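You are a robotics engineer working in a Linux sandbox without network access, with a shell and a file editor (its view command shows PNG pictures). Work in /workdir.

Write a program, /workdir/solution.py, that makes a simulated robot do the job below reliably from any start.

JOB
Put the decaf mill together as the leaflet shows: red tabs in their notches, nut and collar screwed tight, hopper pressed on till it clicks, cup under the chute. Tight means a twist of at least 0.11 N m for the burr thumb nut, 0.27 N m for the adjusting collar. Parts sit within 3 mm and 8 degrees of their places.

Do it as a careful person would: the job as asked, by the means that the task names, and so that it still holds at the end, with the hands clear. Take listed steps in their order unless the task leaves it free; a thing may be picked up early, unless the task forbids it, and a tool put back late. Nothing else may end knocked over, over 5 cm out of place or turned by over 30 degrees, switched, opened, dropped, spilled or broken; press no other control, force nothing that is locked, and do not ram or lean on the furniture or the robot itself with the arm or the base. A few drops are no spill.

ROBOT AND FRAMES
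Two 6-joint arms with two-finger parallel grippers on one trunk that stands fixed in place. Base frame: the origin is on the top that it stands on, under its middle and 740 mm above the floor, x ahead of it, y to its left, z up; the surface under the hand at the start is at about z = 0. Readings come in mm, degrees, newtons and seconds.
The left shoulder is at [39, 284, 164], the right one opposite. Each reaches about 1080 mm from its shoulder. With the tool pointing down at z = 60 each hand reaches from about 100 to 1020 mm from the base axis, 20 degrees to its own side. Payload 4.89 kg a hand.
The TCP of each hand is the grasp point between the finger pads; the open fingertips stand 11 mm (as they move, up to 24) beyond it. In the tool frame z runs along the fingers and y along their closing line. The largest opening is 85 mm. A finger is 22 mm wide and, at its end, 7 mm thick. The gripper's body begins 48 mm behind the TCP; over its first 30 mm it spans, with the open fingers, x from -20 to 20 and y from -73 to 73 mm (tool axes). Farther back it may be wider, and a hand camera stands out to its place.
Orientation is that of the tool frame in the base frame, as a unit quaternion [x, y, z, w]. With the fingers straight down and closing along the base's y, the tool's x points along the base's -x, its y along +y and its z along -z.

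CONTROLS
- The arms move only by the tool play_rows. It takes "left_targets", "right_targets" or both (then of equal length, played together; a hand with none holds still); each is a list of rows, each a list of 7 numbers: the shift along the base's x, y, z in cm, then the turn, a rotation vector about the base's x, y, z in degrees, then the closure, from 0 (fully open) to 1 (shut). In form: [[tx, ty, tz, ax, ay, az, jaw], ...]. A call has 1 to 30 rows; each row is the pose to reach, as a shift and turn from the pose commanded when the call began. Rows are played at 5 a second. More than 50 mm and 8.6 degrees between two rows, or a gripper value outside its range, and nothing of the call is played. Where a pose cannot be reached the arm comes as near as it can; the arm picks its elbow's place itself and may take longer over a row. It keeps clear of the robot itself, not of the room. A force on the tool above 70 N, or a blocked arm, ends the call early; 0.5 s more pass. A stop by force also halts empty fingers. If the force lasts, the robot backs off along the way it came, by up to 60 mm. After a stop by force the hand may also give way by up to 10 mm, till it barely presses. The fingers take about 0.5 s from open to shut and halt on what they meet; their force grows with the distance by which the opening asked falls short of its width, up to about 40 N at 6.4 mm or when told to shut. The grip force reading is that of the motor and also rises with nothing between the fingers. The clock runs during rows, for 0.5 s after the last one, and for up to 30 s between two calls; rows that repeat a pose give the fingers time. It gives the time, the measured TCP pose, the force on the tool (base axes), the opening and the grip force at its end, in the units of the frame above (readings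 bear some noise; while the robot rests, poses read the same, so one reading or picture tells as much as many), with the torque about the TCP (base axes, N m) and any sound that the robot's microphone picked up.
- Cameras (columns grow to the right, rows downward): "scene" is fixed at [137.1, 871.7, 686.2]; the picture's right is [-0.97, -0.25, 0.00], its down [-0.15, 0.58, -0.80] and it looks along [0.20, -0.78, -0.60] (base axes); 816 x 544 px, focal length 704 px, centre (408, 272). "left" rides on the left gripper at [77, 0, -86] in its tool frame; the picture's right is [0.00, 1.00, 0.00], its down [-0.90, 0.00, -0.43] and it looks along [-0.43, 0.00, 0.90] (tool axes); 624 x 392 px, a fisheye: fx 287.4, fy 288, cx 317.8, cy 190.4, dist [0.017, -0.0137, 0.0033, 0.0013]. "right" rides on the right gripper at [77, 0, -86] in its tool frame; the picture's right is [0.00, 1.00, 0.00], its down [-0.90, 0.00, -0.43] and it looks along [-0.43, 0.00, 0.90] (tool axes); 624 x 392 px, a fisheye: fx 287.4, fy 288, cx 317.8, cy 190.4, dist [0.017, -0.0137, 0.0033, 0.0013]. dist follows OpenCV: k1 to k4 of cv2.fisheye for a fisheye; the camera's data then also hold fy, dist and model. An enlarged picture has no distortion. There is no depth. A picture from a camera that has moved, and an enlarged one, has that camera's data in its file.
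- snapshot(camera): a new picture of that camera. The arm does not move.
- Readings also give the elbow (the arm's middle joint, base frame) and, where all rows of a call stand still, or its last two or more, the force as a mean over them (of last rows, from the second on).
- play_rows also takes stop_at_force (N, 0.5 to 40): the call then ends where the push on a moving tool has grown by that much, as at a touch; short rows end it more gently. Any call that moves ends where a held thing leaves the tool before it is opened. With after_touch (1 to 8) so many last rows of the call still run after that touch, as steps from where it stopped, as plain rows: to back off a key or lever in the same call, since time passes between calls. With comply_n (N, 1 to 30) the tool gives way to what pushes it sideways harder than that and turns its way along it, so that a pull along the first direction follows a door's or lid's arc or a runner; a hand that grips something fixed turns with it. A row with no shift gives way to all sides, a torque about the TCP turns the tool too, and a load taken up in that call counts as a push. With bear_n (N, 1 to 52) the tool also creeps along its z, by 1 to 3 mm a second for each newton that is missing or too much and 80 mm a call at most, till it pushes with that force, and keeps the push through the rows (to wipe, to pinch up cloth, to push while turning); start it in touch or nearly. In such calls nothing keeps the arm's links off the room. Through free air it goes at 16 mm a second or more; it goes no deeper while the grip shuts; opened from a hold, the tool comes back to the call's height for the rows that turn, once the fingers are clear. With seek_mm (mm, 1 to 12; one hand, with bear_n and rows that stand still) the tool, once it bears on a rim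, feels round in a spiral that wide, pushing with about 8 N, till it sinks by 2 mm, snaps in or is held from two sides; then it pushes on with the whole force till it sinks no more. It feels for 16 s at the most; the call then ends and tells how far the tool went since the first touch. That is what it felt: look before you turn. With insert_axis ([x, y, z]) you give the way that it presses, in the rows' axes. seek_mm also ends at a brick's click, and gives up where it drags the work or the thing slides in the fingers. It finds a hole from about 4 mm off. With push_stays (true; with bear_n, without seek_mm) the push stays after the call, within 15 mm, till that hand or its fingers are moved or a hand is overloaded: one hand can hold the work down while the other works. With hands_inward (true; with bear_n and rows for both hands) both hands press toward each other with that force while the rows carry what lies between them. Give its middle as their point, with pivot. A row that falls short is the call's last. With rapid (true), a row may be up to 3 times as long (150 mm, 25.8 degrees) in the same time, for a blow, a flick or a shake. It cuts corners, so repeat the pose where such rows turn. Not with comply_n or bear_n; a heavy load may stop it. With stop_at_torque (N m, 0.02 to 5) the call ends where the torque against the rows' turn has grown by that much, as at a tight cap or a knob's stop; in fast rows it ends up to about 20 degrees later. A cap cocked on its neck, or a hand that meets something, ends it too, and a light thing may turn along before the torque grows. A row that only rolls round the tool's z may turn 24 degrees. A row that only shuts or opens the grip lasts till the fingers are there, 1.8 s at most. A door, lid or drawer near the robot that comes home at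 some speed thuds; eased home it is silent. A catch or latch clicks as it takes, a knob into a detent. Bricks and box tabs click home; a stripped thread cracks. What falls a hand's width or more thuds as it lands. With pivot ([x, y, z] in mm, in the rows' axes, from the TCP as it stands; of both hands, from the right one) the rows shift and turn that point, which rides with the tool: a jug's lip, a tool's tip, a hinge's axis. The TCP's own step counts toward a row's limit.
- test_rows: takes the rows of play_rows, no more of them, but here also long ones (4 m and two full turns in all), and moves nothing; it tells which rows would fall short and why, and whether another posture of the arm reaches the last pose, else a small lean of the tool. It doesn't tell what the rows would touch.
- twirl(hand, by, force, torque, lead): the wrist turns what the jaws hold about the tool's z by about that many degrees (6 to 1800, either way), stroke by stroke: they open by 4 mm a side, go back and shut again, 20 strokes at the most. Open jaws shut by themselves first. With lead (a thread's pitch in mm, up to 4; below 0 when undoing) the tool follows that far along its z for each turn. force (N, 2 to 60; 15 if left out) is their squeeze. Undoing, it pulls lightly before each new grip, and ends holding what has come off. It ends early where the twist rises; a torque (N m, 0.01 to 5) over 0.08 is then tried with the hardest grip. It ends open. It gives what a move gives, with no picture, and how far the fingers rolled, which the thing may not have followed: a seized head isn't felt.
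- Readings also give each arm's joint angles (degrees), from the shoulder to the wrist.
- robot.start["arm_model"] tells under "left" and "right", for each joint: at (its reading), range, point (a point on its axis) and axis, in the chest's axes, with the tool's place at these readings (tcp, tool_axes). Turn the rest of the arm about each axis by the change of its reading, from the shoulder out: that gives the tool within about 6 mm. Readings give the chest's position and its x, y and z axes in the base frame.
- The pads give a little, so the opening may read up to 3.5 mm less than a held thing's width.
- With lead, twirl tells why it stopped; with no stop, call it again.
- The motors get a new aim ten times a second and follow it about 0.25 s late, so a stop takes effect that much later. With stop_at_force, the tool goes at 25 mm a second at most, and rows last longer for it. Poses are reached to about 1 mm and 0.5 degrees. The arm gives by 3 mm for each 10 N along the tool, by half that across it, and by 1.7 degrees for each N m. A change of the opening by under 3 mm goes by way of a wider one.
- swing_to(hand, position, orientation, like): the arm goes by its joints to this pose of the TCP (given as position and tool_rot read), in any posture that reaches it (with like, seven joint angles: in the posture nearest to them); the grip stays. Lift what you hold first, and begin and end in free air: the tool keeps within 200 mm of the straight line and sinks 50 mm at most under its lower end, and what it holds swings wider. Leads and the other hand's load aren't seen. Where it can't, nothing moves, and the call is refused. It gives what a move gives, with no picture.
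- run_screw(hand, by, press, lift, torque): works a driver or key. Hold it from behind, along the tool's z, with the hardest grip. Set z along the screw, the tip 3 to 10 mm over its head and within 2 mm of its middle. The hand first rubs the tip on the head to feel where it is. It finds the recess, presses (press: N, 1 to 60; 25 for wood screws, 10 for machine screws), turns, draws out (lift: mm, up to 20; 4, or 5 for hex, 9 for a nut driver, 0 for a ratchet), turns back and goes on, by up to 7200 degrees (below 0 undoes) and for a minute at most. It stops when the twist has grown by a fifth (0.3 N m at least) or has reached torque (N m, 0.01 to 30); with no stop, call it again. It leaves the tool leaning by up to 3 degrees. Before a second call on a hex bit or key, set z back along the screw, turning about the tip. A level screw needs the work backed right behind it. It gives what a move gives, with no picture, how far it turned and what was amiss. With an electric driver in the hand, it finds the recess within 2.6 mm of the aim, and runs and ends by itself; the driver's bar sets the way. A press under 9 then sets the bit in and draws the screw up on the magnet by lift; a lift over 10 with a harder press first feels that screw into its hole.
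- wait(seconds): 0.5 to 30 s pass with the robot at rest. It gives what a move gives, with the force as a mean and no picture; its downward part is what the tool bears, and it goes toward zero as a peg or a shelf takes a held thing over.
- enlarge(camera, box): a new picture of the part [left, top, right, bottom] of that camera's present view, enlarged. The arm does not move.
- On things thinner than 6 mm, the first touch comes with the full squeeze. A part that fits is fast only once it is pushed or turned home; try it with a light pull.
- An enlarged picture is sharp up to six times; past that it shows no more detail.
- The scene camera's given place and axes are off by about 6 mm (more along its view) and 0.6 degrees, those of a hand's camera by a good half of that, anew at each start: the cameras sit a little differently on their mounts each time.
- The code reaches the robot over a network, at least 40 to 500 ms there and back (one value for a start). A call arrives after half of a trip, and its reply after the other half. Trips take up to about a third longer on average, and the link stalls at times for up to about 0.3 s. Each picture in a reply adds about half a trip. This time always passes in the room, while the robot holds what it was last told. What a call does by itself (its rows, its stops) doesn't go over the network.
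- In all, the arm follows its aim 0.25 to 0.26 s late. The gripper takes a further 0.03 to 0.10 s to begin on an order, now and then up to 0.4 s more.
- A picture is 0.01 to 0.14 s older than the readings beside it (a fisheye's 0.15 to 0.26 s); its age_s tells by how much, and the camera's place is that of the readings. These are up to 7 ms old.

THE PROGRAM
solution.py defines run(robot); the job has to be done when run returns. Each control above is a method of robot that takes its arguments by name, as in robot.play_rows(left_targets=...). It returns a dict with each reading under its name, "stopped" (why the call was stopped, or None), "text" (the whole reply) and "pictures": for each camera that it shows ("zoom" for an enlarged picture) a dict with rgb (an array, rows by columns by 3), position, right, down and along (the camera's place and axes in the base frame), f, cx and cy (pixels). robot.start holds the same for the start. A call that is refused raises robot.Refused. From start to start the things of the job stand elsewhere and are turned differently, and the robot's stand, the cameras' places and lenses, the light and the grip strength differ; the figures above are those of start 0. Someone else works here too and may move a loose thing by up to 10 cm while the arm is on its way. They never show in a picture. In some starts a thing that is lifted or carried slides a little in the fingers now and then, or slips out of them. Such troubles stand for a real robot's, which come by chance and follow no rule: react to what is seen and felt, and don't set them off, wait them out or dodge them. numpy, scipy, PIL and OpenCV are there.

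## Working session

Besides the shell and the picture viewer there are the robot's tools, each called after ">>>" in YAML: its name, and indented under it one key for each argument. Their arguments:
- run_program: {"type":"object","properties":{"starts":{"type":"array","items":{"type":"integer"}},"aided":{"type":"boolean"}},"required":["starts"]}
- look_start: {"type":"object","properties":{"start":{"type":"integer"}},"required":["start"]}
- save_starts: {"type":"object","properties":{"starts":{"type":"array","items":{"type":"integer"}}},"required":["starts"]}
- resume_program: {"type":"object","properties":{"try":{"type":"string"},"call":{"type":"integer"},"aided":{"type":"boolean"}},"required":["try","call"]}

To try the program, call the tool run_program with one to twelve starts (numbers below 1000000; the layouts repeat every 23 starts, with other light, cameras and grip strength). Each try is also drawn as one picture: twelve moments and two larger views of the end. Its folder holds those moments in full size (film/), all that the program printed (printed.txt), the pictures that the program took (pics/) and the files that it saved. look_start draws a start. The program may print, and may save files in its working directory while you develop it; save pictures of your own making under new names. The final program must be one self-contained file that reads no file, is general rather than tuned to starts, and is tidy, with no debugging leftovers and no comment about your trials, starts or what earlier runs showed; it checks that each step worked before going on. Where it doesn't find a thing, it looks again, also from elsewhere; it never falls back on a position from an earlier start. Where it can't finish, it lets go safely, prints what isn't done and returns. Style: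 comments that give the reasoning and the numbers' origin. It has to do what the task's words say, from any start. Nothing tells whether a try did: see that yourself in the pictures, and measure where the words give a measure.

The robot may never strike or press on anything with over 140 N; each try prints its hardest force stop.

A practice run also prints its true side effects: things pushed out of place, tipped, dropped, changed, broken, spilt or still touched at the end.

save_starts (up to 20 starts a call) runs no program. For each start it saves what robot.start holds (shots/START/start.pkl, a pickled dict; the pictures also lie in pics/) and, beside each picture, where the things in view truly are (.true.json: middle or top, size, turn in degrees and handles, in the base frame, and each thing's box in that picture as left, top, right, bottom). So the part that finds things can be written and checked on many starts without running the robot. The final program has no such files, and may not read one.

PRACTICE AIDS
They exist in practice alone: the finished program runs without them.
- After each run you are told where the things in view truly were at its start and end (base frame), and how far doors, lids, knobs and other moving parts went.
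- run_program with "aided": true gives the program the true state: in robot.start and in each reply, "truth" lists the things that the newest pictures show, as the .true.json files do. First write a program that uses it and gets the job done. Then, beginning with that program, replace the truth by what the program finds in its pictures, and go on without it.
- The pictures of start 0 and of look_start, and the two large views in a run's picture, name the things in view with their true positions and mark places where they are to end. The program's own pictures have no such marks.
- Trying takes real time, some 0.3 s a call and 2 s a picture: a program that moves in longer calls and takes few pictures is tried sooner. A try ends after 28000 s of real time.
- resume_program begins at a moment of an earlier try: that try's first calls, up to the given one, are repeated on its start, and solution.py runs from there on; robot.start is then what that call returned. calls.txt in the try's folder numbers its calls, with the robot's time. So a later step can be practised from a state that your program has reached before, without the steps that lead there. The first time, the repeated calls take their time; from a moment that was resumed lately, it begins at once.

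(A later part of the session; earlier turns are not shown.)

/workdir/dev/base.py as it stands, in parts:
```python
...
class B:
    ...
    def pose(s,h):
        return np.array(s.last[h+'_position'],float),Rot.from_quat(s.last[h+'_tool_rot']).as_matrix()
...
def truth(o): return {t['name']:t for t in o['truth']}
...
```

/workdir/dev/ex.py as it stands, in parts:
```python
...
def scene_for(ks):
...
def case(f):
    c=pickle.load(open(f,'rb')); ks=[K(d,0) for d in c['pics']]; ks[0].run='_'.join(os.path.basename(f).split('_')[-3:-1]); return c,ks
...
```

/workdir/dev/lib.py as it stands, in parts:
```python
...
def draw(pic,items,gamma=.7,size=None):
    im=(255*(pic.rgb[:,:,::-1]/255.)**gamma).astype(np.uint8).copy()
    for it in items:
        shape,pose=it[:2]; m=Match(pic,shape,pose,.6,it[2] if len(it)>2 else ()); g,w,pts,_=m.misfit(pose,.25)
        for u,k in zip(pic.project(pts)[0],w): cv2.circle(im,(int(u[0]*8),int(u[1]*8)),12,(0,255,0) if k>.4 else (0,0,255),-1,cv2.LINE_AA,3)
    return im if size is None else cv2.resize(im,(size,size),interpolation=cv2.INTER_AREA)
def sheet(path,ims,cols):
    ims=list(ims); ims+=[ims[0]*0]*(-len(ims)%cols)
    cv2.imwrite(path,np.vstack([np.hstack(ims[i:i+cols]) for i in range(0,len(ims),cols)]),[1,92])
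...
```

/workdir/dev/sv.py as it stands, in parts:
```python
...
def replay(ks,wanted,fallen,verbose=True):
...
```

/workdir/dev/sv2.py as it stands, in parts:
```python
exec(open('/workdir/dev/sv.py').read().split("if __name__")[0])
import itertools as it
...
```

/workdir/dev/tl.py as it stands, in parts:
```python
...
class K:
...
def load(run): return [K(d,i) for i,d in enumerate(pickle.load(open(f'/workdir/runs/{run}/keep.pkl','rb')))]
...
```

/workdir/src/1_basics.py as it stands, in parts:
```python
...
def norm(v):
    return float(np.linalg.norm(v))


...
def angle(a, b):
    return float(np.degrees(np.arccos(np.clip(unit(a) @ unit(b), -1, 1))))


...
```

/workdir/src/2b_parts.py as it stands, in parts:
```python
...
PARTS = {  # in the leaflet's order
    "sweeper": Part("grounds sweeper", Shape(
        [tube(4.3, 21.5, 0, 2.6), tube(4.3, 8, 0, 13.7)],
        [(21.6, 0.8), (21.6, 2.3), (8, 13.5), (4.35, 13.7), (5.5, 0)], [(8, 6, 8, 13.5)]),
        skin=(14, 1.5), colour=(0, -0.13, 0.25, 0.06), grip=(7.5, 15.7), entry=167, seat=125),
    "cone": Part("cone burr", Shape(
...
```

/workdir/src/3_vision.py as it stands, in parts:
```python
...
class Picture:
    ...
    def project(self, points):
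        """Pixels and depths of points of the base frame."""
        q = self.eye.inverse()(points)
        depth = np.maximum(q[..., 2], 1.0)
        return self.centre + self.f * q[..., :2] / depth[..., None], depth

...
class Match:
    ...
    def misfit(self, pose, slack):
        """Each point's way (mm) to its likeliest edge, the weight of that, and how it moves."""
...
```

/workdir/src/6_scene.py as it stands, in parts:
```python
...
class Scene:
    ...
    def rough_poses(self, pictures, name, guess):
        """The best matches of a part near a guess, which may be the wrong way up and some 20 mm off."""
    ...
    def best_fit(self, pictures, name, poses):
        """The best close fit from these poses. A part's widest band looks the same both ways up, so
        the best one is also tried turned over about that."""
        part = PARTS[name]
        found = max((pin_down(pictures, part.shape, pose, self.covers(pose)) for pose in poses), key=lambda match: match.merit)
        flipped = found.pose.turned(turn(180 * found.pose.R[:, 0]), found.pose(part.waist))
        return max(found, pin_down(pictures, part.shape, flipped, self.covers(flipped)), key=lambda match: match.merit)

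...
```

```bash
cd /workdir; cat dev/trace.py dev/drop.py dev/ex.py dev/vx.py dev/par.sh dev/sum.py dev/sv.py dev/sub.py; nproc; free -g; ls runs | tail -40
```

```text
import pickle,os,json,glob,sys,time,functools,traceback
np.set_printoptions(precision=1,suppress=True,linewidth=200)
SHORT={'decaf mill':'mill','grounds sweeper':'sweeper','cone burr':'cone','burr thumb nut':'nut','ring burr':'ring','adjusting collar':'collar','hopper seal':'seal','small hopper':'hopper','small hopper lid':'lid','grounds cup':'cup','mill leaflet':'leaflet','mill parts board':'b1','mill fittings board':'b2'}
TR=dict(n=0,depth=0,truth={},stack=[],keep=[],clock=0,job=None)
LOG=open('log.txt','w')
def log(*a): print(f"{TR['n']:4d} {TR['clock']:6.1f} "+'  '*TR['depth']+' '.join(map(str,a)),file=LOG,flush=True)
def flat(o):
    if isinstance(o,Pose): return ('P',o.p,o.R)
    if isinstance(o,Block): return ('B',flat(o.local),o.half,o.round)
    if isinstance(o,Grasp): return ('G',flat(vars(o)))
    if isinstance(o,dict): return {k:flat(v) for k,v in o.items() if k!='rgb'}
    if isinstance(o,list): return [flat(v) for v in o]
    if isinstance(o,tuple): return ('T',[flat(v) for v in o])
    return o
def unflat(o):
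    if isinstance(o,tuple):
        if o[0]=='P': return Pose(o[1],o[2])
        if o[0]=='T': return tuple(unflat(v) for v in o[1])
        if o[0]=='G': g=Grasp.__new__(Grasp); vars(g).update(unflat(o[1])); return g
        b=Block.__new__(Block); b.local,b.half,b.round=unflat(o[1]),o[2],o[3]; return b
    if isinstance(o,dict): return {k:unflat(v) for k,v in o.items()}
    if isinstance(o,list): return [unflat(v) for v in o]
    return o
class Tracing:
    def __init__(s,robot): s.r,s.start,s.Refused=robot,robot.start,robot.Refused; s.seen(robot.start)
    def seen(s,r):
        TR['clock']=r.get('clock',TR['clock'])
        for t in r.get('truth') or []:
            if t['name'] in SHORT:
                n=SHORT[t['name']]; o=TR['truth'].get(n); j=TR['job']
                if o and j and norm(np.subtract(o['centre'],t['centre']))>5 and not (n==TR.get('part') and j.handled): log('!! MOVED',n,o['centre'],'->',t['centre'],'since',o['n'])
                TR['truth'][n]=dict(t,n=TR['n'])
    def __getattr__(s,k):
        f=getattr(s.r,k)
        def g(**a):
            try: r=f(**a)
            except s.Refused as e: log('!! REFUSED',k,e); raise
            TR['n']+=1; s.seen(r)
            if k=='test_rows': log('. test',r['text'][:300].replace('\n',' | '))
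            elif k!='enlarge' and not(k=='wait' and a['seconds']==.5 and not r.get('heard') and not r['stopped']):
                h='left' if 'left_targets' in a or a.get('hand')=='left' else 'right' if k!='wait' else (TR['job'].hand or 'right')
                rows=a.get(h+'_targets',[]); opt={x:y for x,y in a.items() if 'targets' not in x and x not in('hand','insert_axis')}
                ex=[l for l in r['text'].split('\n') if not l.startswith(('left_','right_','chest','clock','truth','stopped','pictures','The ')) and l.strip() and 'joints allow' not in l and 'head pan' not in l]
                log('.',k[:5],h[0],len(rows),opt or '','p',np.array(r[h+'_position']),'F',np.array(r[h+'_force']),'gap',r[h+'_finger_gap'],'STOP '+r['stopped'] if r['stopped'] else '',' | '.join(ex)[:260])
            return r
        return g
def versus(name,pose):
    t=TR['truth'].get(name)
    s=f'{name} foot {pose.p} tilt {angle(pose.axis,Z):.1f}'
    if name=='mill':
        s=f'mill {pose.p} head {heading(pose.R[:,0]):.1f}'
        return s+(f" err {(pose([34,0,0])-t['centre'])[:2]} dyaw {wrap(heading(pose.R[:,0])-t['yaw']+90):.1f}" if t else '')
    if t: s+=f" err {pose(PARTS[name].middle)-t['centre']} truetilt {t['tilt']} age {TR['n']-t['n']}"+(f" dyaw {wrap(heading(pose.R[:,1])-t['yaw'],180):.1f}" if name=='ring' else '')
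    return s
def traced(cls,name,after=None):
    f=getattr(cls,name)
    @functools.wraps(f)
    def g(self,*a,**k):
        log('>',name,*[x for x in a if isinstance(x,(str,int,float,bool,np.integer))]); TR['depth']+=1; TR['stack'].append(name); t=time.process_time()
        try:
            r=f(self,*a,**k)
            if after: log('=',after(self,r,*a),f'[{time.process_time()-t:.1f}s]')
            return r
        except Trouble as e: log('!! Trouble',e); raise
        finally: TR['depth']-=1; TR['stack'].pop()
    setattr(cls,name,g)
_fit=fit
def fit(pictures,shape,*a,**k):
    r=_fit(pictures,shape,*a,**k); TR.setdefault('fits',[]).append((r.support,r.pose)); return r
def fits():
    s=' '.join(f'{x:.2f}' for x,_ in TR.get('fits',[])[-6:]); TR['fits']=[]; return 'sup '+s
_enlarge=Rig.enlarge
def enlarge(self,hand,box):
    p=_enlarge(self,hand,box); j=TR['job']
    TR['keep'].append(dict(n=TR['n'],why='/'.join(TR['stack']),part=TR.get('part'),jpg=cv2.imencode('.jpg',p.rgb[:,:,::-1],[1,96])[1],hand=hand,stated=flat(p.stated),f=p.f,centre=p.centre,mounts=flat(p.mounts),tool=flat(p.tool),gap=p.gap,
        joints={h:self.joints(h) for h in HANDS},held=flat(self.held[hand]),mill=flat(j.scene.mill),at=flat(j.scene.at),fitted=list(j.scene.fitted),truth=dict(TR['truth'])))
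    log('. zoom',hand[0],len(TR['keep'])-1); return p
Rig.enlarge=enlarge
def held_text(j):
    n,h=j.rig.held[j.hand]; return f'held {h.p} axis {h.axis*100} | '+versus(n,j.rig.tool(j.hand)@h)
traced(Scene,'seek')
traced(Job,'holds',lambda j,r:r)
traced(Job,'goes_in',lambda j,r,n:f'{r} foot {j.foot()}')
traced(Scene,'survey',lambda s,r,*a:'\n'.join([versus('mill',s.mill)+f' boards {len(s.boards)} chances {[p.p for p in r]}']+[' '*24+versus(n,p) for n,p in s.at.items()]))
traced(Scene,'calibrate',lambda s,r,h:f'mount {s.rig.mounts[h].p} {turn_of(s.rig.mounts[h].R)*10}/10 '+versus('mill',s.mill)+' '+fits())
traced(Scene,'examine',lambda s,r,h,n:versus(n,s.at[n])+' '+fits())
traced(Scene,'confirm',lambda s,r,h,n,p:versus(n,s.at[n])+' '+fits())
traced(Scene,'look_at_mill',lambda s,r,h:versus('mill',s.mill)+' '+fits())
traced(Scene,'look_at_holder',lambda s,r,h:versus('mill',s.mill)+' '+fits())
traced(Rig,'allows',lambda s,r,*a:r)
traced(Scene,'inspect',lambda s,r,h,n:f'{r} '+' '.join(f'{x:.2f}:{(s.place_of(n).inverse()@p).p}/{angle(p.axis,Z):.1f}' for x,p in TR['fits'][-1:])+fits()[:0]+' true '+versus(n,s.place_of(n)))
_fom=Scene.find_on_mill
Scene.find_on_mill=lambda s,n:list(_fom(s,n))
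traced(Scene,'find_on_mill',lambda s,r,n:(versus(n,s.at[n]) if r else 'none')+' '+fits())
_persist=Job.persist
Job.persist=lambda j,n:n in j.scene.fitted or _persist(j,n)
traced(Job,'choose_grasp',lambda j,g,*a:f'{g.hand} local {g.local.p} lean {angle(g.local.axis,-Z):.0f} merit {g.merit:.1f}')
traced(Job,'take',lambda j,r,n:held_text(j))
traced(Job,'look_in_hand',lambda j,r:held_text(j)+' '+fits())
traced(Job,'lower',lambda j,r,*a:f'{r} foot {j.foot()}')
traced(Job,'press',lambda j,r,*a:f'foot {j.foot()}')
traced(Job,'drive_home',lambda j,r,*a:f'foot {j.foot()} latched {j.rig.latched}')
traced(Job,'serve',lambda j,r,*a:f'foot {j.foot()}')
for _n in('lift','let_go','set_down','set_in','recover','click_again'): traced(Job,_n)
for _n in('make_way','withdraw'): traced(Rig,_n)
_mount=Job.mount
def mount(self,name):
    TR['part']=name; tag=f"{name}{TR['n']}"
    if 'rig' in vars(self) and TR['n']:
        pickle.dump(flat(dict(job={k:v for k,v in vars(self).items() if k not in('rig','scene')},scene={k:v for k,v in vars(self.scene).items() if k!='rig'},
            rig={k:v for k,v in vars(self.rig).items() if k not in('robot','now','random')},n=TR['n'],truth=TR['truth'])),open(f'cp_{tag}.pkl','wb'))
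    log('=====',tag); return _mount(self,name)
Job.mount=mount
RESUME=None
def run(robot):
    robot=Tracing(robot)
    if RESUME:
        d=unflat(pickle.load(open(RESUME,'rb'))); job=Job.__new__(Job); vars(job).update(d['job']); rig=job.rig=Rig.__new__(Rig); rig.at_rest=False; rig.latched='hopper' in d['scene']['fitted']; vars(rig).update(d['rig'])
        rig.robot,rig.now,rig.random=robot,robot.start,np.random.default_rng(0); sc=job.scene=Scene.__new__(Scene); vars(sc).update(d['scene']); sc.rig=rig; TR['n']=d['n']; TR['truth']={**d['truth'],**TR['truth']}
    else: job=Job(robot)
    TR['job']=job
    try: job.run()
    except BaseException: log(traceback.format_exc()); raise
    finally: pickle.dump(TR['keep'],open('keep.pkl','wb')); log('END')

# practice of the recovery alone: let parts fall on purpose, then find them and stand them up again
def _mount2(self,name):
    TR['part']=name; log('=====',f"{name}{TR['n']}"); scene=self.scene
    if self.unsure or name not in scene.at:
        scene.seek(name,self.handled,self.lost_at_mill); self.unsure=False
    t=TR['truth'].get(name); log('##### lies',name,t and (t['centre'],t['tilt']),'seen tilt %.0f'%angle(scene.at[name].axis,Z))
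    p=scene.at[name]
    if angle(p.axis,Z)<3 and p.p[2]<10 and norm((p.p-scene.mill.p)[:2])>150 and t and t['tilt']<5: return True
    lay=self.take(name); self.lift()
    if angle(lay.axis,Z)<=STANDING: self.look_in_hand()
    self.set_down()
    return angle(lay.axis,Z)<=STANDING
def _run(self):
    rig,scene=self.rig,self.scene
    rng=np.random.default_rng(int(abs(rig.tool('left').p[0])*10+abs(rig.tool('right').p[1])*1000))
    names=list(rng.permutation(['hopper','cup']))+list(rng.permutation(['cone','collar','sweeper']))+list(rng.permutation(['ring','lid','nut','seal']))
    names=[str(names[k]) for k in (0,2,1,3,5,4,6)]
    Job.mount=_mount2
    for name in names:
        if TR['clock']>1350: break
        TR['part']=name; self.failed,self.handled,self.lost_at_mill=[],False,False
        try:
            if self.unsure or name not in scene.at: scene.seek(name,False,False); self.unsure=False
            self.take(name); self.lift(); hand=self.hand
            for _ in range(200):
                if rng.random()<.3:
                    off=circle(rng.uniform(0,45),191,1,rng.uniform(0,7))[0]; goal=self.tool_for(off,rng.uniform(0,360)); mode=f'mill {off}'
                else:
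                    spot=np.array([rng.uniform(200,450),rng.uniform(-250,250),0]); tilt=rng.uniform(40,110)
                    if min(b.distance(spot+5*Z) for b in MAST+FEET+sum(rig.room.values(),[]))<70: continue
                    goal=Pose(spot+Z*rng.uniform(170,210),turn(rng.uniform(0,360)*Z)@turn(tilt*Y*rng.choice([-1,1]))@DOWN); mode=f'tilt {tilt:.0f} at {spot}'
                if rig.rate(hand,[goal],partner=False,ignore=('stack',))[0]>16: break
            rig.travel(hand,goal); rig.held[hand]=None; log('##### DROP',name,mode); rig.grip(hand,85)
        except Trouble as e: log('##### could not drop',name,e)
        handled=self.handled; self.unsure=True; self.recover(); ok=False; t0=TR['clock']
        for k in range(TRIES):
            try:
                if self.mount(name): ok=True; break
            except Trouble as e:
                self.unsure=True; self.recover()
                if 'nowhere' in str(e): break
        t=TR['truth'].get(name); log('##### RESULT',name,ok,'tries',k+1,'time %.0f'%(TR['clock']-t0),t and (t['centre'],t['tilt']))
Job.run=_run
# replay examine offline: ex.py 'glob' [k/n] [names]
exec(open('/workdir/dev/tl.py').read())
if os.environ.get('OLD'): exec(open(os.environ['OLD']).read())
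class More(Exception): pass
def scene_for(ks):
    class R: room={}; floor=0
    sc=Scene.__new__(Scene); sc.rig=R(); sc.at=dict(ks[0].at); sc.fitted=list(ks[0].fitted); sc.mill=ks[0].mill; sc.boards=[]
    def pictures_of(*a):
        for k in ks: yield k.pic
        raise More
    sc.pictures_of=pictures_of
    sc.table_tone={h:TONES[ks[0].run][h] for h in HANDS}
    return sc
TONES=pickle.load(open('/workdir/dev/tones.pkl','rb'))
def case(f):
    c=pickle.load(open(f,'rb')); ks=[K(d,0) for d in c['pics']]; ks[0].run='_'.join(os.path.basename(f).split('_')[-3:-1]); return c,ks
if __name__=='__main__' and sys.argv[0].endswith('ex.py'):
    i,n=map(int,sys.argv[2].split('/')); SUP=[]; _acc=Scene.accept
    def accept(s,name,found): SUP.append((found.support,found.pose,s.likeness([m.picture for m in found.matches],name)(found.pose.R,found.pose.p[None])[0])); return _acc(s,name,found)
    Scene.accept=accept; cnt={}; last=None
    for f in sorted(glob.glob('/workdir/dev/ex/'+sys.argv[1]+'.pkl'))[i::n]:
        c,ks=case(f); name=c['args'][-1]
        if sys.argv[3:] and name not in sys.argv[3:]: continue
        sc=scene_for(ks); t=ks[-1].truth[name]; mid=PARTS[name].middle; SUP.clear(); t0=time.time()
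        g=sc.at[name](mid)-t['centre'] if c['kind']=='examine' else np.zeros(3); there=norm(g[:2])<35 and (c['kind']=='examine' or t['centre'][2]>110 or name=='cup' and norm((t['centre']-sc.place_of('cup').p)[:2])<45)
        key=(ks[0].run,name,tuple(t['centre']),round(norm(g)/10))
        if key==last: continue
        last=key; res='ok'
        try:
            if c['kind']=='examine': sc.examine(None,name)
            else: sc.at.pop(name,None); res='ok' if list(sc.find_on_mill(name)) else 'reject'
        except Trouble: res='reject'
        except More: res='more' if not SUP else 'ok'
        e=SUP[-1][1](mid)-t['centre'] if SUP else np.zeros(3); dt=angle(SUP[-1][1].axis,Z)-t['tilt'] if SUP else 0
        if name=='seal': dt=min(abs(dt),abs(180-dt-2*t['tilt']))
        v=res+('-there' if there else '-absent')+('-WRONG' if res=='ok' and (norm(e)>2.2 or abs(dt)>5) else '')
        cnt[v]=cnt.get(v,0)+1
        if v not in('ok-there','reject-absent') or os.environ.get('ALL'): print(os.path.basename(f)[:-4],name,v,'guess err',g.round(),'tilt',t['tilt'],'z',t['centre'][2],'err',e.round(1),'dt %.0f'%dt,'sup %.2f like %.2f'%SUP[-1][::2] if SUP else '','%.1fs'%(time.time()-t0),flush=True)
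    print(cnt)
exec(open('/workdir/dev/ex.py').read().split("if __name__")[0])
ims=[]; _pd=pin_down
def pin_down(*a):
    r=_pd(*a); print('   ',r.pose(Z*a[1].height/2)-T['centre'],'tilt %.0f sup %.2f merit %.0f'%(angle(r.pose.axis,Z),r.support,r.merit)); return r
for n in sys.argv[1:]:
    c,ks=case(glob.glob(f'/workdir/dev/ex/*_{n}.pkl')[0]); name=c['args'][-1]; sc=scene_for(ks); pics=[k.pic for k in ks[:2]]; T=ks[-1].truth[name]; print(n,name,T['tilt'])
    f=sc.best_fit(pics,name,sc.rough_poses(pics,name,sc.at[name]))
    ims+=[label(draw(p,[(PARTS[name].shape,f.pose,sc.covers(f.pose))],size=330),n) for p in pics]
sheet('/workdir/view/a.jpg',ims,4)
#!/bin/bash
# par.sh script glob [args]: two halves in parallel
export OMP_NUM_THREADS=1 OPENBLAS_NUM_THREADS=1; s=$1; g=$2; shift 2
python3 $s "$g" 0/2 "$@" > /tmp/o0 2>&1 & python3 $s "$g" 1/2 "$@" > /tmp/o1 2>&1; wait; cat /tmp/o0 /tmp/o1 | cut -c1-190
import sys,re,glob
# compact summary of trace logs
for run in sys.argv[1:]:
    print('#',run)
    L=open(f'/workdir/runs/{run}/log.txt').read().split('\n')
    stack=[];line=''
    for l in L:
        m=re.match(r'\s*(\d+)\s+([\d.]+) ( *)(.*)',l)
        if not m: continue
        n,t,ind,s=m.groups(); d=len(ind)//2
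        if s.startswith('> '): stack=stack[:d]+[s.split()[1]]; continue
        top=stack[d-1] if 0<d<=len(stack) else ''
        if s.startswith('====='): print(line); line=s[6:]+':'; continue
        if s.startswith('!! Trouble'):
            if not line.endswith(s[11:]+'!'): line+=' !'+s[11:]+'!'
            continue
        if s.startswith('!! '): line+=' '+s[:60]; continue
        if not s.startswith('= '): continue
        e=re.search(r'err \[([^\]]*)\]',s); e=','.join(e.group(1).split()) if e else ''
        sup=re.search(r'sup ([\d. ]*)',s); sup=sup.group(1).split() if sup else []
        if top=='calibrate': line+=f' cal({e} {sup[-1]})'
        elif top=='confirm': line+=f' cf({e} {sup[-1]})'
        elif top in('look_at_mill','look_at_holder'): line+=f' mill({e} {sup[-1]})'
        elif top=='look_in_hand': line+=f' ih({e})'
        elif top=='holds': line+=' holds'+s[2]
        elif top=='goes_in': line+=' in'+s[2]+re.search(r'([-\d.]+) *\]',s).group(1)
        elif top in('drive_home','serve'): line+=' foot['+','.join(re.search(r'foot \[([^\]]*)\]',s).group(1).split())+']'
        elif top=='inspect': line+=' insp'+s[2]+re.search(r' ([\d.]+):',s).group(1)
        elif top=='allows' and 'False' in s: line+=' NOTALLOWED'
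    print(line)
# replay a survey offline: sv.py run first_call last_call wanted fallen
exec(open('/workdir/dev/tl.py').read())
def replay(ks,wanted,fallen,verbose=True):
    class R:
        room={}; floor=0; i=0
        def open_wide(s,*a): pass
        def travel(s,*a): pass
        def fence(s,*a): pass
        def enlarge(s,h,b): s.k=ks[s.i]; s.i+=1; return s.k.pic
        def joints(s,h): return s.k.joints[h]
    sc=Scene.__new__(Scene); sc.rig=R(); sc.at={}; sc.fitted=list(ks[0].fitted); sc.mill=ks[0].mill; sc.leaflet=None; sc.boards=[]; sc.calibrated=set(HANDS); sc.table_tone={}
    ch=sc.survey((0,0,0),wanted,fallen)
    if verbose:
        for n,p in sc.at.items(): print(n,p.p,'tilt %.0f'%angle(p.axis,Z),'err',p(PARTS[n].middle)-ks[-1].truth[n]['centre'] if n in ks[-1].truth else None)
        print('chances',[(p.p,round(angle(p.axis,Z))) for p in ch])
    return sc,ch
if __name__=='__main__' and len(sys.argv)>4:
    ks=[k for k in load(sys.argv[1]) if int(sys.argv[2])<k.n<=int(sys.argv[3])]
    _bp=best_places
    def best_places(p,shape,st,pl,sl,count=1,*a,**k):
        r=_bp(p,shape,st,pl,sl,count,*a,**k)
        if shape is PARTS[sys.argv[4]].shape: print([(round(s,2),q.p,round(angle(q.axis,Z))) for s,q in r])
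        return r
    sc,ch=replay(ks,sys.argv[4],int(sys.argv[5]))
    sheet('/workdir/view/a.jpg',[cv2.resize((k.pic.rgb[:,:,::-1]*(0.5+0.5*k.pic.open[...,None])).astype(np.uint8),(400,400)) for k in ks],4)
def sub(path,*pairs):
    s=open(path).read()
    for a,b in pairs:
        assert s.count(a)==1,(path,a,s.count(a))
        s=s.replace(a,b)
    open(path,'w').write(s)
def between(path,a,b):
    s=open(path).read(); i=s.index(a); return s[i:s.index(b,i)] if b else s[i:]
2
               total        used        free      shared  buff/cache   available
Mem:               3           0           3           0           0           3
Swap:              0           0           0
024_start10
024_start14
026_start0
026_start1
026_start11
026_start2
026_start22
026_start3
026_start4
026_start5
026_start6
026_start7
026_start8
027_start6
028_start11
028_start13
028_start2
028_start7
029_start52
029_start54
029_start55
029_start56
029_start58
029_start61
029_start62
029_start63
029_start64
029_start65
029_start67
030_start69
030_start71
030_start72
030_start73
030_start74
030_start78
030_start80
030_start82
030_start83
030_start87
030_start89
```

```bash
cd /workdir; cat dev/tl.py; python3 - <<'E'
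import glob,pickle,os,collections
T=collections.defaultdict(list)
for f in sorted(glob.glob('runs/0[23]*/keep.pkl')):
    try: ks=pickle.load(open(f,'rb'))
    except Exception as e: continue
    if not isinstance(ks,list) or not ks or not isinstance(ks[0],dict) or 'truth' not in ks[0] or not isinstance(ks[0]['truth'],dict): continue
    seen=set()
    for k in ks:
        if not('examine' in k.get('why','') or 'survey' in k.get('why','')): continue
        for n,t in k['truth'].items():
            if n in('mill','leaflet','b1','b2') or not isinstance(t,dict): continue
            if t['tilt']>35:
                key=(n,round(t['tilt']/4),round(t['centre'][0]/30),round(t['centre'][1]/30))
                if key not in seen: seen.add(key); T[n].append((t['tilt'],round(t['centre'][2])))
for n,v in T.items(): print(n,sorted(v))
E
```

```text
import sys,glob,json,pickle,time,os,gc
for f in sorted(glob.glob('/workdir/src/[1-7]*.py')): exec(compile(open(f).read(),f,'exec'))
np.set_printoptions(precision=2,suppress=True,linewidth=190)
_t=open('/workdir/dev/trace.py').read(); exec(_t[_t.index('def flat'):_t.index('class Tracing')])
_l=open('/workdir/dev/lib.py').read(); exec(_l[_l.index('def draw'):_l.index('def solve_dims')])
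class K:
    def __init__(s,d,i): vars(s).update(d); s.i=i; s.mill=unflat(s.mill); s.at=unflat(s.at); s.held=unflat(s.held); s._p=None
    @property
    def pic(s):
        if s._p is None:
            st=unflat(s.stated); s._p=Picture(dict(rgb=cv2.imdecode(s.jpg,1)[:,:,::-1].copy(),position=st.p,right=st.R[:,0],down=st.R[:,1],along=st.R[:,2],f=s.f,cx=s.centre[0]+.5,cy=s.centre[1]+.5),s.hand,unflat(s.mounts),unflat(s.tool),s.gap)
        return s._p
def load(run): return [K(d,i) for i,d in enumerate(pickle.load(open(f'/workdir/runs/{run}/keep.pkl','rb')))]
def label(im,t): cv2.putText(im,t,(3,14),0,.5,(255,255,0),1); return im
class FakeRobot:
    start=pickle.load(open('/workdir/shots/14/start.pkl','rb'))
nut [(89, 9), (89, 17), (89, 17), (89, 17), (89, 17), (180, 7), (180, 7), (180, 7), (180, 7), (180, 7), (180, 15)]
cup [(90, 27), (90, 27), (90, 27), (90, 27), (90, 27), (90, 27), (90, 35), (180, 28), (180, 28), (180, 28), (180, 36), (180, 36), (180, 36)]
ring [(102, 25), (102, 25)]
seal [(56, 150), (67, 152)]
lid [(42, 158), (45, 159), (180, 14), (180, 14)]
hopper [(58, 41), (59, 40), (69, 37), (69, 37), (69, 37), (69, 37), (69, 37), (69, 37), (70, 36), (70, 36), (70, 44), (167, 52), (173, 41), (180, 44)]
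sweeper [(55, 158), (112, 143)]
collar [(45, 152), (91, 30), (91, 30), (180, 17), (180, 17)]
cone [(102, 13), (120, 12), (120, 12), (120, 12)]
```

```bash
cd /workdir; grep -h "##### \(DROP\|RESULT\)" runs/030_*/log.txt | awk '{$1="";$2="";print}' | grep -B1 "False" | cut -c1-150; for r in runs/030_*; do echo $r $(grep -c "RESULT.*False" $r/log.txt) $(grep "RESULT.*False" $r/log.txt | awk '{print $1":"$5}'); done; ls dev/ex | sed 's/_0.*//' | sort | uniq -c
```

```text
  ##### DROP cone mill [ 5.4 1.5 191. ]
  ##### RESULT cone False tries 8 time 675 ([206.0, -195.0, 13.0], 102)
--
  ##### DROP cup tilt 47 at [ 212.3 -184.5 0. ]
  ##### RESULT cup False tries 8 time 523 ([108.0, -41.0, 27.0], 90)
  ##### DROP collar mill [ 26.8 -1.9 191. ]
  ##### RESULT collar False tries 1 time 324 ([527.0, -15.0, 152.0], 45)
--
  ##### DROP lid mill [ -1.7 -0.6 191. ]
  ##### RESULT lid False tries 5 time 615 ([405.0, 9.0, 159.0], 45)
--
  ##### DROP hopper mill [ 19.1 24.7 191. ]
  ##### RESULT hopper False tries 8 time 646 ([514.0, -333.0, 37.0], 69)
--
  ##### RESULT cone True tries 1 time 65 ([423.0, 250.0, 17.0], 0)
  ##### RESULT hopper False tries 1 time 340 ([498.0, -301.0, 37.0], 69)
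--
  ##### DROP collar mill [ 17.3 -36.7 191. ]
  ##### RESULT collar False tries 2 time 550 ([505.0, -345.0, 30.0], 91)
--
  ##### DROP cone mill [ 9.1 -2.4 191. ]
  ##### RESULT cone False tries 8 time 733 ([300.0, 101.0, 12.0], 120)
--
  ##### DROP cone mill [ 8. 0.9 191. ]
  ##### RESULT cone False tries 1 time 417 ([64.0, -12.0, 12.0], 120)
runs/030_start69 0
runs/030_start71 0
runs/030_start72 1 601:cone
runs/030_start73 2 422:cup 605:collar
runs/030_start74 1 703:lid
runs/030_start78 1 543:hopper
runs/030_start80 0
runs/030_start82 2 344:hopper 688:collar
runs/030_start83 1 528:cone
runs/030_start87 1 661:cone
runs/030_start89 0
    569 examine
     98 find_on_mill
    173 survey
```

```bash
cd /workdir; cat dev/mkex.py; cat > dev/sx.py <<'E'
# replay fallen surveys offline: sx.py 'glob' k/n [names]
exec(open('/workdir/dev/sv.py').read().split("if __name__")[0])
if os.environ.get('OLD'): exec(open(os.environ['OLD']).read())
i,n=map(int,sys.argv[2].split('/')); cnt={}; todo=[]; seen=set()
for f in sorted(glob.glob('/workdir/dev/ex/'+sys.argv[1]+'.pkl')):
    c=pickle.load(open(f,'rb')); name=c['args'][0]
    if len(c['pics'])<8 or sys.argv[3:] and name not in sys.argv[3:]: continue
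    t=c['pics'][7]['truth'].get(name); d=c['pics'][0]
    if not t or d['mill'] is None or t['centre'][2]>100: continue
    if t['tilt']<35 and not os.environ.get('STAND'): continue
    key=(f.split('_')[-2],name,tuple(np.round(np.array(t['centre'])/8)),tuple(np.round(d['tool'][1]/20)))
    if key not in seen: seen.add(key); todo.append(f)
for f in todo[i::n]:
    c=pickle.load(open(f,'rb')); name=c['args'][0]; ks=[K(d,0) for d in c['pics'][:8]]; t=ks[-1].truth[name]; t0=time.time(); S=[]
    _al=Scene.allot
    def allot(s,m): S[:]=[x for x in m if x[0]==name]; return _al(s,m)
    Scene.allot=allot; sc,ch=replay(ks,name,True,False); Scene.allot=_al
    e=[norm((p(PARTS[name].waist)-t['centre'])[:2]) for p in ch]; rank=next((k for k,x in enumerate(e) if x<PARTS[name].shape.span*.6+6),None)
    good=[s for _,s,p in S if norm((p(PARTS[name].waist)-t['centre'])[:2])<PARTS[name].shape.span*.6+6]; bad=[s for _,s,p in S if s not in good]
    cnt[rank]=cnt.get(rank,0)+1
    print(os.path.basename(f)[7:-4],name,t['centre'],t['tilt'],'rank',rank,'of',len(ch),'' if rank is None else 'tilt %.0f err %s'%(angle(ch[rank].axis,Z),(ch[rank](PARTS[name].middle)-t['centre']).round()),'good %.2f bad %.2f'%(max(good+[0]),max(bad+[0])),'%.0fs'%(time.time()-t0),flush=True)
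print(cnt)
E
python3 - <<'E'
import pickle,glob
c=pickle.load(open(sorted(glob.glob('/workdir/dev/ex/survey_030*'))[3],'rb')); print(c.keys(),c['args'],len(c['pics']))
E
time dev/par.sh dev/sx.py 'survey_030*'
```

```text
# collect all close looks (examine, find_on_mill) with their truth into small per-case files
exec(open('/workdir/dev/tl.py').read())
import re
os.makedirs('/workdir/dev/ex',exist_ok=True)
for run in sorted(glob.glob('/workdir/runs/'+sys.argv[1])):
    if not os.path.exists(run+'/keep.pkl'): continue
    raw=pickle.load(open(run+'/keep.pkl','rb')); name=os.path.basename(run); cur=None; cases=[]
    for l in open(run+'/log.txt'):
        m=re.match(r'\s*(\d+)\s+([\d.]+) ( *)(.*)',l)
        if not m: continue
        d=len(m.group(3))//2; s=m.group(4)
        if cur and d<=cur['d']: cur=None
        if s.startswith(('> examine','> find_on_mill','> survey')): cur=dict(d=d,kind=s.split()[1],args=s.split()[2:],n=int(m.group(1)),pics=[]); cases.append(cur)
        elif cur and s.startswith('. zoom') and raw[int(s.split()[3])]['why'].endswith(cur['kind']): cur['pics'].append(raw[int(s.split()[3])])
    for c in cases:
        if len(c['pics'])>=2: pickle.dump(c,open(f"/workdir/dev/ex/{c['kind']}_{name}_{c['n']}.pkl",'wb'))
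dict_keys(['d', 'kind', 'args', 'n', 'pics']) ['cup', 'True'] 8
Still running in the background as job /tmp/bash_jobs.1000/a73465a38e71 (pid 9507).
```

```bash
tail -n +17 /tmp/bash_jobs.1000/a73465a38e71/stdout | sed 's/030_start//' | sort -k2,2 | cut -c1-130; cat /tmp/bash_jobs.1000/a73465a38e71/stderr
```

```text
dict_keys(['d', 'kind', 'args', 'n', 'pics']) ['cup', 'True'] 8
{0: 12, 1: 3, 2: 2, None: 4}
{0: 9, 1: 4, None: 5, 4: 1, 3: 1}
72_173 collar [322.0, 232.0, 17.0] 180 rank 0 of 3 tilt 15 err [-0.  4. -1.] good 1.03 bad 0.91 55s
82_489 collar [429.0, -272.0, 17.0] 180 rank 2 of 3 tilt 15 err [ 1. -2. -1.] good 0.76 bad 0.85 59s
82_559 collar [505.0, -345.0, 30.0] 91 rank None of 2  good 0.00 bad 0.84 58s
82_600 collar [505.0, -345.0, 30.0] 91 rank None of 4  good 0.00 bad 0.81 50s
82_646 collar [505.0, -345.0, 30.0] 91 rank None of 2  good 0.00 bad 0.79 56s
72_328 cone [206.0, -195.0, 13.0] 102 rank 1 of 5 tilt 90 err [4. 3. 2.] good 0.96 bad 1.04 55s
72_400 cone [206.0, -195.0, 13.0] 102 rank 1 of 4 tilt 90 err [4. 1. 2.] good 0.89 bad 1.06 51s
72_457 cone [206.0, -195.0, 13.0] 102 rank 1 of 4 tilt 92 err [2. 1. 2.] good 0.99 bad 1.06 55s
78_596 cone [309.0, -398.0, 12.0] 120 rank None of 5  good 0.00 bad 1.01 57s
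83_282 cone [300.0, 101.0, 12.0] 120 rank 4 of 6 tilt 30 err [-2. -3.  3.] good 0.69 bad 0.83 61s
83_336 cone [300.0, 101.0, 12.0] 120 rank 0 of 3 tilt 115 err [0. 1. 1.] good 0.93 bad 0.76 55s
83_360 cone [300.0, 101.0, 12.0] 120 rank 3 of 5 tilt 30 err [-2. -3.  3.] good 0.69 bad 0.96 59s
87_492 cone [64.0, -12.0, 12.0] 120 rank None of 6  good 0.00 bad 0.91 60s
87_549 cone [64.0, -12.0, 12.0] 120 rank None of 5  good 0.00 bad 0.98 56s
87_598 cone [64.0, -12.0, 12.0] 120 rank None of 4  good 0.00 bad 0.91 60s
69_269 cup [146.0, 51.0, 27.0] 90 rank 0 of 2 tilt 90 err [0. 1. 0.] good 0.81 bad 0.86 54s
69_293 cup [146.0, 51.0, 27.0] 90 rank 0 of 2 tilt 90 err [0. 1. 0.] good 0.79 bad 0.86 53s
72_101 cup [418.0, -179.0, 35.0] 90 rank 0 of 2 tilt 90 err [2. 1. 0.] good 0.96 bad 0.82 54s
73_225 cup [108.0, -41.0, 27.0] 90 rank 0 of 3 tilt 92 err [ 0. -1.  1.] good 0.76 bad 0.79 56s
73_250 cup [108.0, -41.0, 27.0] 90 rank 0 of 2 tilt 92 err [-2. -1.  1.] good 0.75 bad 0.79 54s
74_246 cup [126.0, -298.0, 28.0] 180 rank 0 of 1 tilt 180 err [ 0.  0. -0.] good 0.89 bad 0.78 52s
78_100 cup [414.0, 147.0, 36.0] 180 rank 0 of 1 tilt 180 err [ 0.  1. -0.] good 1.09 bad 0.72 57s
82_87 cup [102.0, -89.0, 27.0] 90 rank 1 of 3 tilt 92 err [-0.  1.  1.] good 0.69 bad 0.72 61s
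89_98 cup [-24.0, -89.0, 27.0] 90 rank 0 of 2 tilt 90 err [-2.  1.  0.] good 0.76 bad 0.77 56s
69_98 hopper [11.0, -91.0, 37.0] 69 rank 0 of 3 tilt 70 err [ 1. -1. -0.] good 0.74 bad 0.72 60s
71_229 hopper [495.0, -32.0, 37.0] 69 rank 1 of 3 tilt 70 err [-1.  0. -0.] good 0.69 bad 0.93 61s
74_98 hopper [350.0, -87.0, 41.0] 58 rank 0 of 2 tilt 0 err [-10. -13.  -5.] good 0.68 bad 0.64 61s
78_273 hopper [288.0, -130.0, 52.0] 167 rank 0 of 2 tilt 180 err [ 0.  0. -8.] good 0.87 bad 0.73 59s
78_315 hopper [288.0, -131.0, 52.0] 167 rank 0 of 3 tilt 15 err [ 2.  1. -3.] good 0.79 bad 0.70 60s
78_486 hopper [331.0, -227.0, 44.0] 180 rank 0 of 3 tilt 180 err [ 1.  3. -0.] good 1.06 bad 0.66 62s
80_100 hopper [463.0, -114.0, 36.0] 70 rank None of 3  good 0.65 bad 0.83 58s
80_170 hopper [514.0, -128.0, 37.0] 69 rank 1 of 3 tilt 70 err [ 2.  2. -0.] good 0.78 bad 0.81 58s
82_221 hopper [498.0, -301.0, 37.0] 69 rank 1 of 2 tilt 155 err [-8. -7. 20.] good 0.61 bad 0.79 61s
82_255 hopper [498.0, -301.0, 37.0] 69 rank 0 of 3 tilt 155 err [-14. -11.  20.] good 0.63 bad 0.63 56s
82_298 hopper [498.0, -301.0, 37.0] 69 rank None of 3  good 0.00 bad 0.71 62s
83_95 hopper [352.0, 96.0, 40.0] 59 rank 0 of 1 tilt 15 err [-10.  10.   1.] good 0.71 bad 0.54 62s
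87_154 hopper [538.0, -291.0, 37.0] 69 rank 0 of 3 tilt 70 err [ 0.  1. -0.] good 0.74 bad 0.61 62s
87_98 hopper [470.0, -86.0, 41.0] 173 rank 0 of 3 tilt 180 err [ 0. -2. -5.] good 0.82 bad 0.64 64s
80_684 lid [174.0, 63.0, 14.0] 180 rank 0 of 5 tilt 180 err [ 0. -1. -1.] good 1.12 bad 0.72 56s
72_657 ring [385.0, -411.0, 25.0] 102 rank 0 of 3 tilt 15 err [ 1. -1. -2.] good 0.85 bad 0.74 54s
72_698 ring [385.0, -411.0, 25.0] 102 rank 2 of 4 tilt 115 err [ 3. -1.  3.] good 0.85 bad 0.90 52s

real	20m0.323s
user	37m11.810s
sys	0m5.482s
```

```bash
cd /workdir; cat > /tmp/lc.py <<'E'
import pickle,glob,os
for f in sorted(glob.glob('/workdir/dev/ex/examine_030*.pkl')):
    c=pickle.load(open(f,'rb')); n=c['args'][-1]; t=c['pics'][-1]['truth'].get(n)
    if t and n in('collar',) and 35<t['tilt']<170:
        at=c['pics'][0]['at'][n]; import numpy as np
        if np.linalg.norm(at[1][:2]-t['centre'][:2])<45: print(os.path.basename(f),n,t['centre'],t['tilt'],len(c['pics']))
E
python3 /tmp/lc.py; grep -n "def draw" -A22 dev/lib.py
```

```text
examine_030_start72_220.pkl collar [326.0, 350.0, 30.0] 91 4
8:def draw(pic,items,gamma=.7,size=None):
9-    im=(255*(pic.rgb[:,:,::-1]/255.)**gamma).astype(np.uint8).copy()
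10-    for it in items:
11-        shape,pose=it[:2]; m=Match(pic,shape,pose,.6,it[2] if len(it)>2 else ()); g,w,pts,_=m.misfit(pose,.25)
12-        for u,k in zip(pic.project(pts)[0],w): cv2.circle(im,(int(u[0]*8),int(u[1]*8)),12,(0,255,0) if k>.4 else (0,0,255),-1,cv2.LINE_AA,3)
13-    return im if size is None else cv2.resize(im,(size,size),interpolation=cv2.INTER_AREA)
14-def sheet(path,ims,cols):
15-    ims=list(ims); ims+=[ims[0]*0]*(-len(ims)%cols)
16-    cv2.imwrite(path,np.vstack([np.hstack(ims[i:i+cols]) for i in range(0,len(ims),cols)]),[1,92])
17-def refine_dims(groups,shape,reach=.8):
18-    """groups: list of (pictures,pose,covers). prints suggested dr,dz per rim / dy,dz per line, with support"""
19-    data={}
20-    for pics,pose,cov in groups:
21-        for p in pics:
22-            m=Match(p,shape,pose,reach,cov); g,w,pts,sl=m.misfit(pose,reach*.5); sl=sl@pose.R; w2=m.misfit(pose,.25)[1]
23-            rad=unit(m.local*[1,1,0])
24-            for n in np.unique(m.numbers):
25-                k=m.numbers==n
26-                if len(shape.rims)<=n<len(shape.rims)+len(shape.lines): J=sl[k]
27-                else: J=np.column_stack([np.sum(sl[k]*rad[k],1),sl[k,2]])
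28-                data.setdefault(n,[]).append((J,g[k],w[k],w2[k]))
29-    al=shape.rims+shape.lines+shape.walls
30-    for n in sorted(data):
```

```bash
cd /workdir; cat > /tmp/v1.py <<'E'
exec(open('/workdir/dev/ex.py').read().split("if __name__")[0])
c,ks=case('/workdir/dev/ex/examine_030_start72_220.pkl'); sc=scene_for(ks); pics=[k.pic for k in ks]; T=ks[-1].truth['collar']; name='collar'
f=sc.best_fit(pics,name,sc.rough_poses(pics,name,sc.at[name])); print(f.support,f.pose(PARTS[name].middle)-T['centre'],angle(f.pose.axis,Z))
for m in f.matches:
    w=m.misfit(f.pose,.25)[1]; print({int(n):(int((m.numbers==n).sum()),round(float(w[m.numbers==n].mean()),2)) for n in np.unique(m.numbers)})
ims=[draw(p,[(PARTS[name].shape,f.pose,[])],size=460) for p in pics[:3]]
c,ks=case('/workdir/dev/ex/survey_030_start82_559.pkl'); t=ks[7].truth['collar']
for k in ks[:8]:
    p=k.pic; u=p.project(np.array(t['centre'],float))[0]
    if np.all((u>-20)&(u<p.size+20)):
        im=cv2.getRectSubPix((p.rgb[:,:,::-1]*(0.6+0.4*p.open[...,None])).astype(np.uint8),(200,200),tuple(map(float,u))); ims.append(cv2.resize(im,(460,460))); print(u)
sheet('/workdir/view/a.jpg',ims,3)
E
python3 /tmp/v1.py
```

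```text
0.49815122548277535 [-0.22  0.56 -0.51] 90.44756283939199
{0: (41, 0.42), 1: (37, 0.55), 2: (83, 0.44), 3: (41, 0.62), 4: (80, 0.33), 5: (16, 0.29)}
{0: (33, 0.19), 2: (71, 0.54), 4: (68, 0.64), 5: (16, 0.62)}
{0: (33, 0.75), 1: (28, 0.71), 2: (31, 0.12), 4: (31, 0.19), 5: (16, 0.55)}
{0: (83, 0.68), 1: (70, 0.36), 2: (40, 0.56), 3: (38, 0.82), 4: (28, 0.58), 5: (16, 0.45)}
[ 26.95 416.83]
[395.9  410.05]
```

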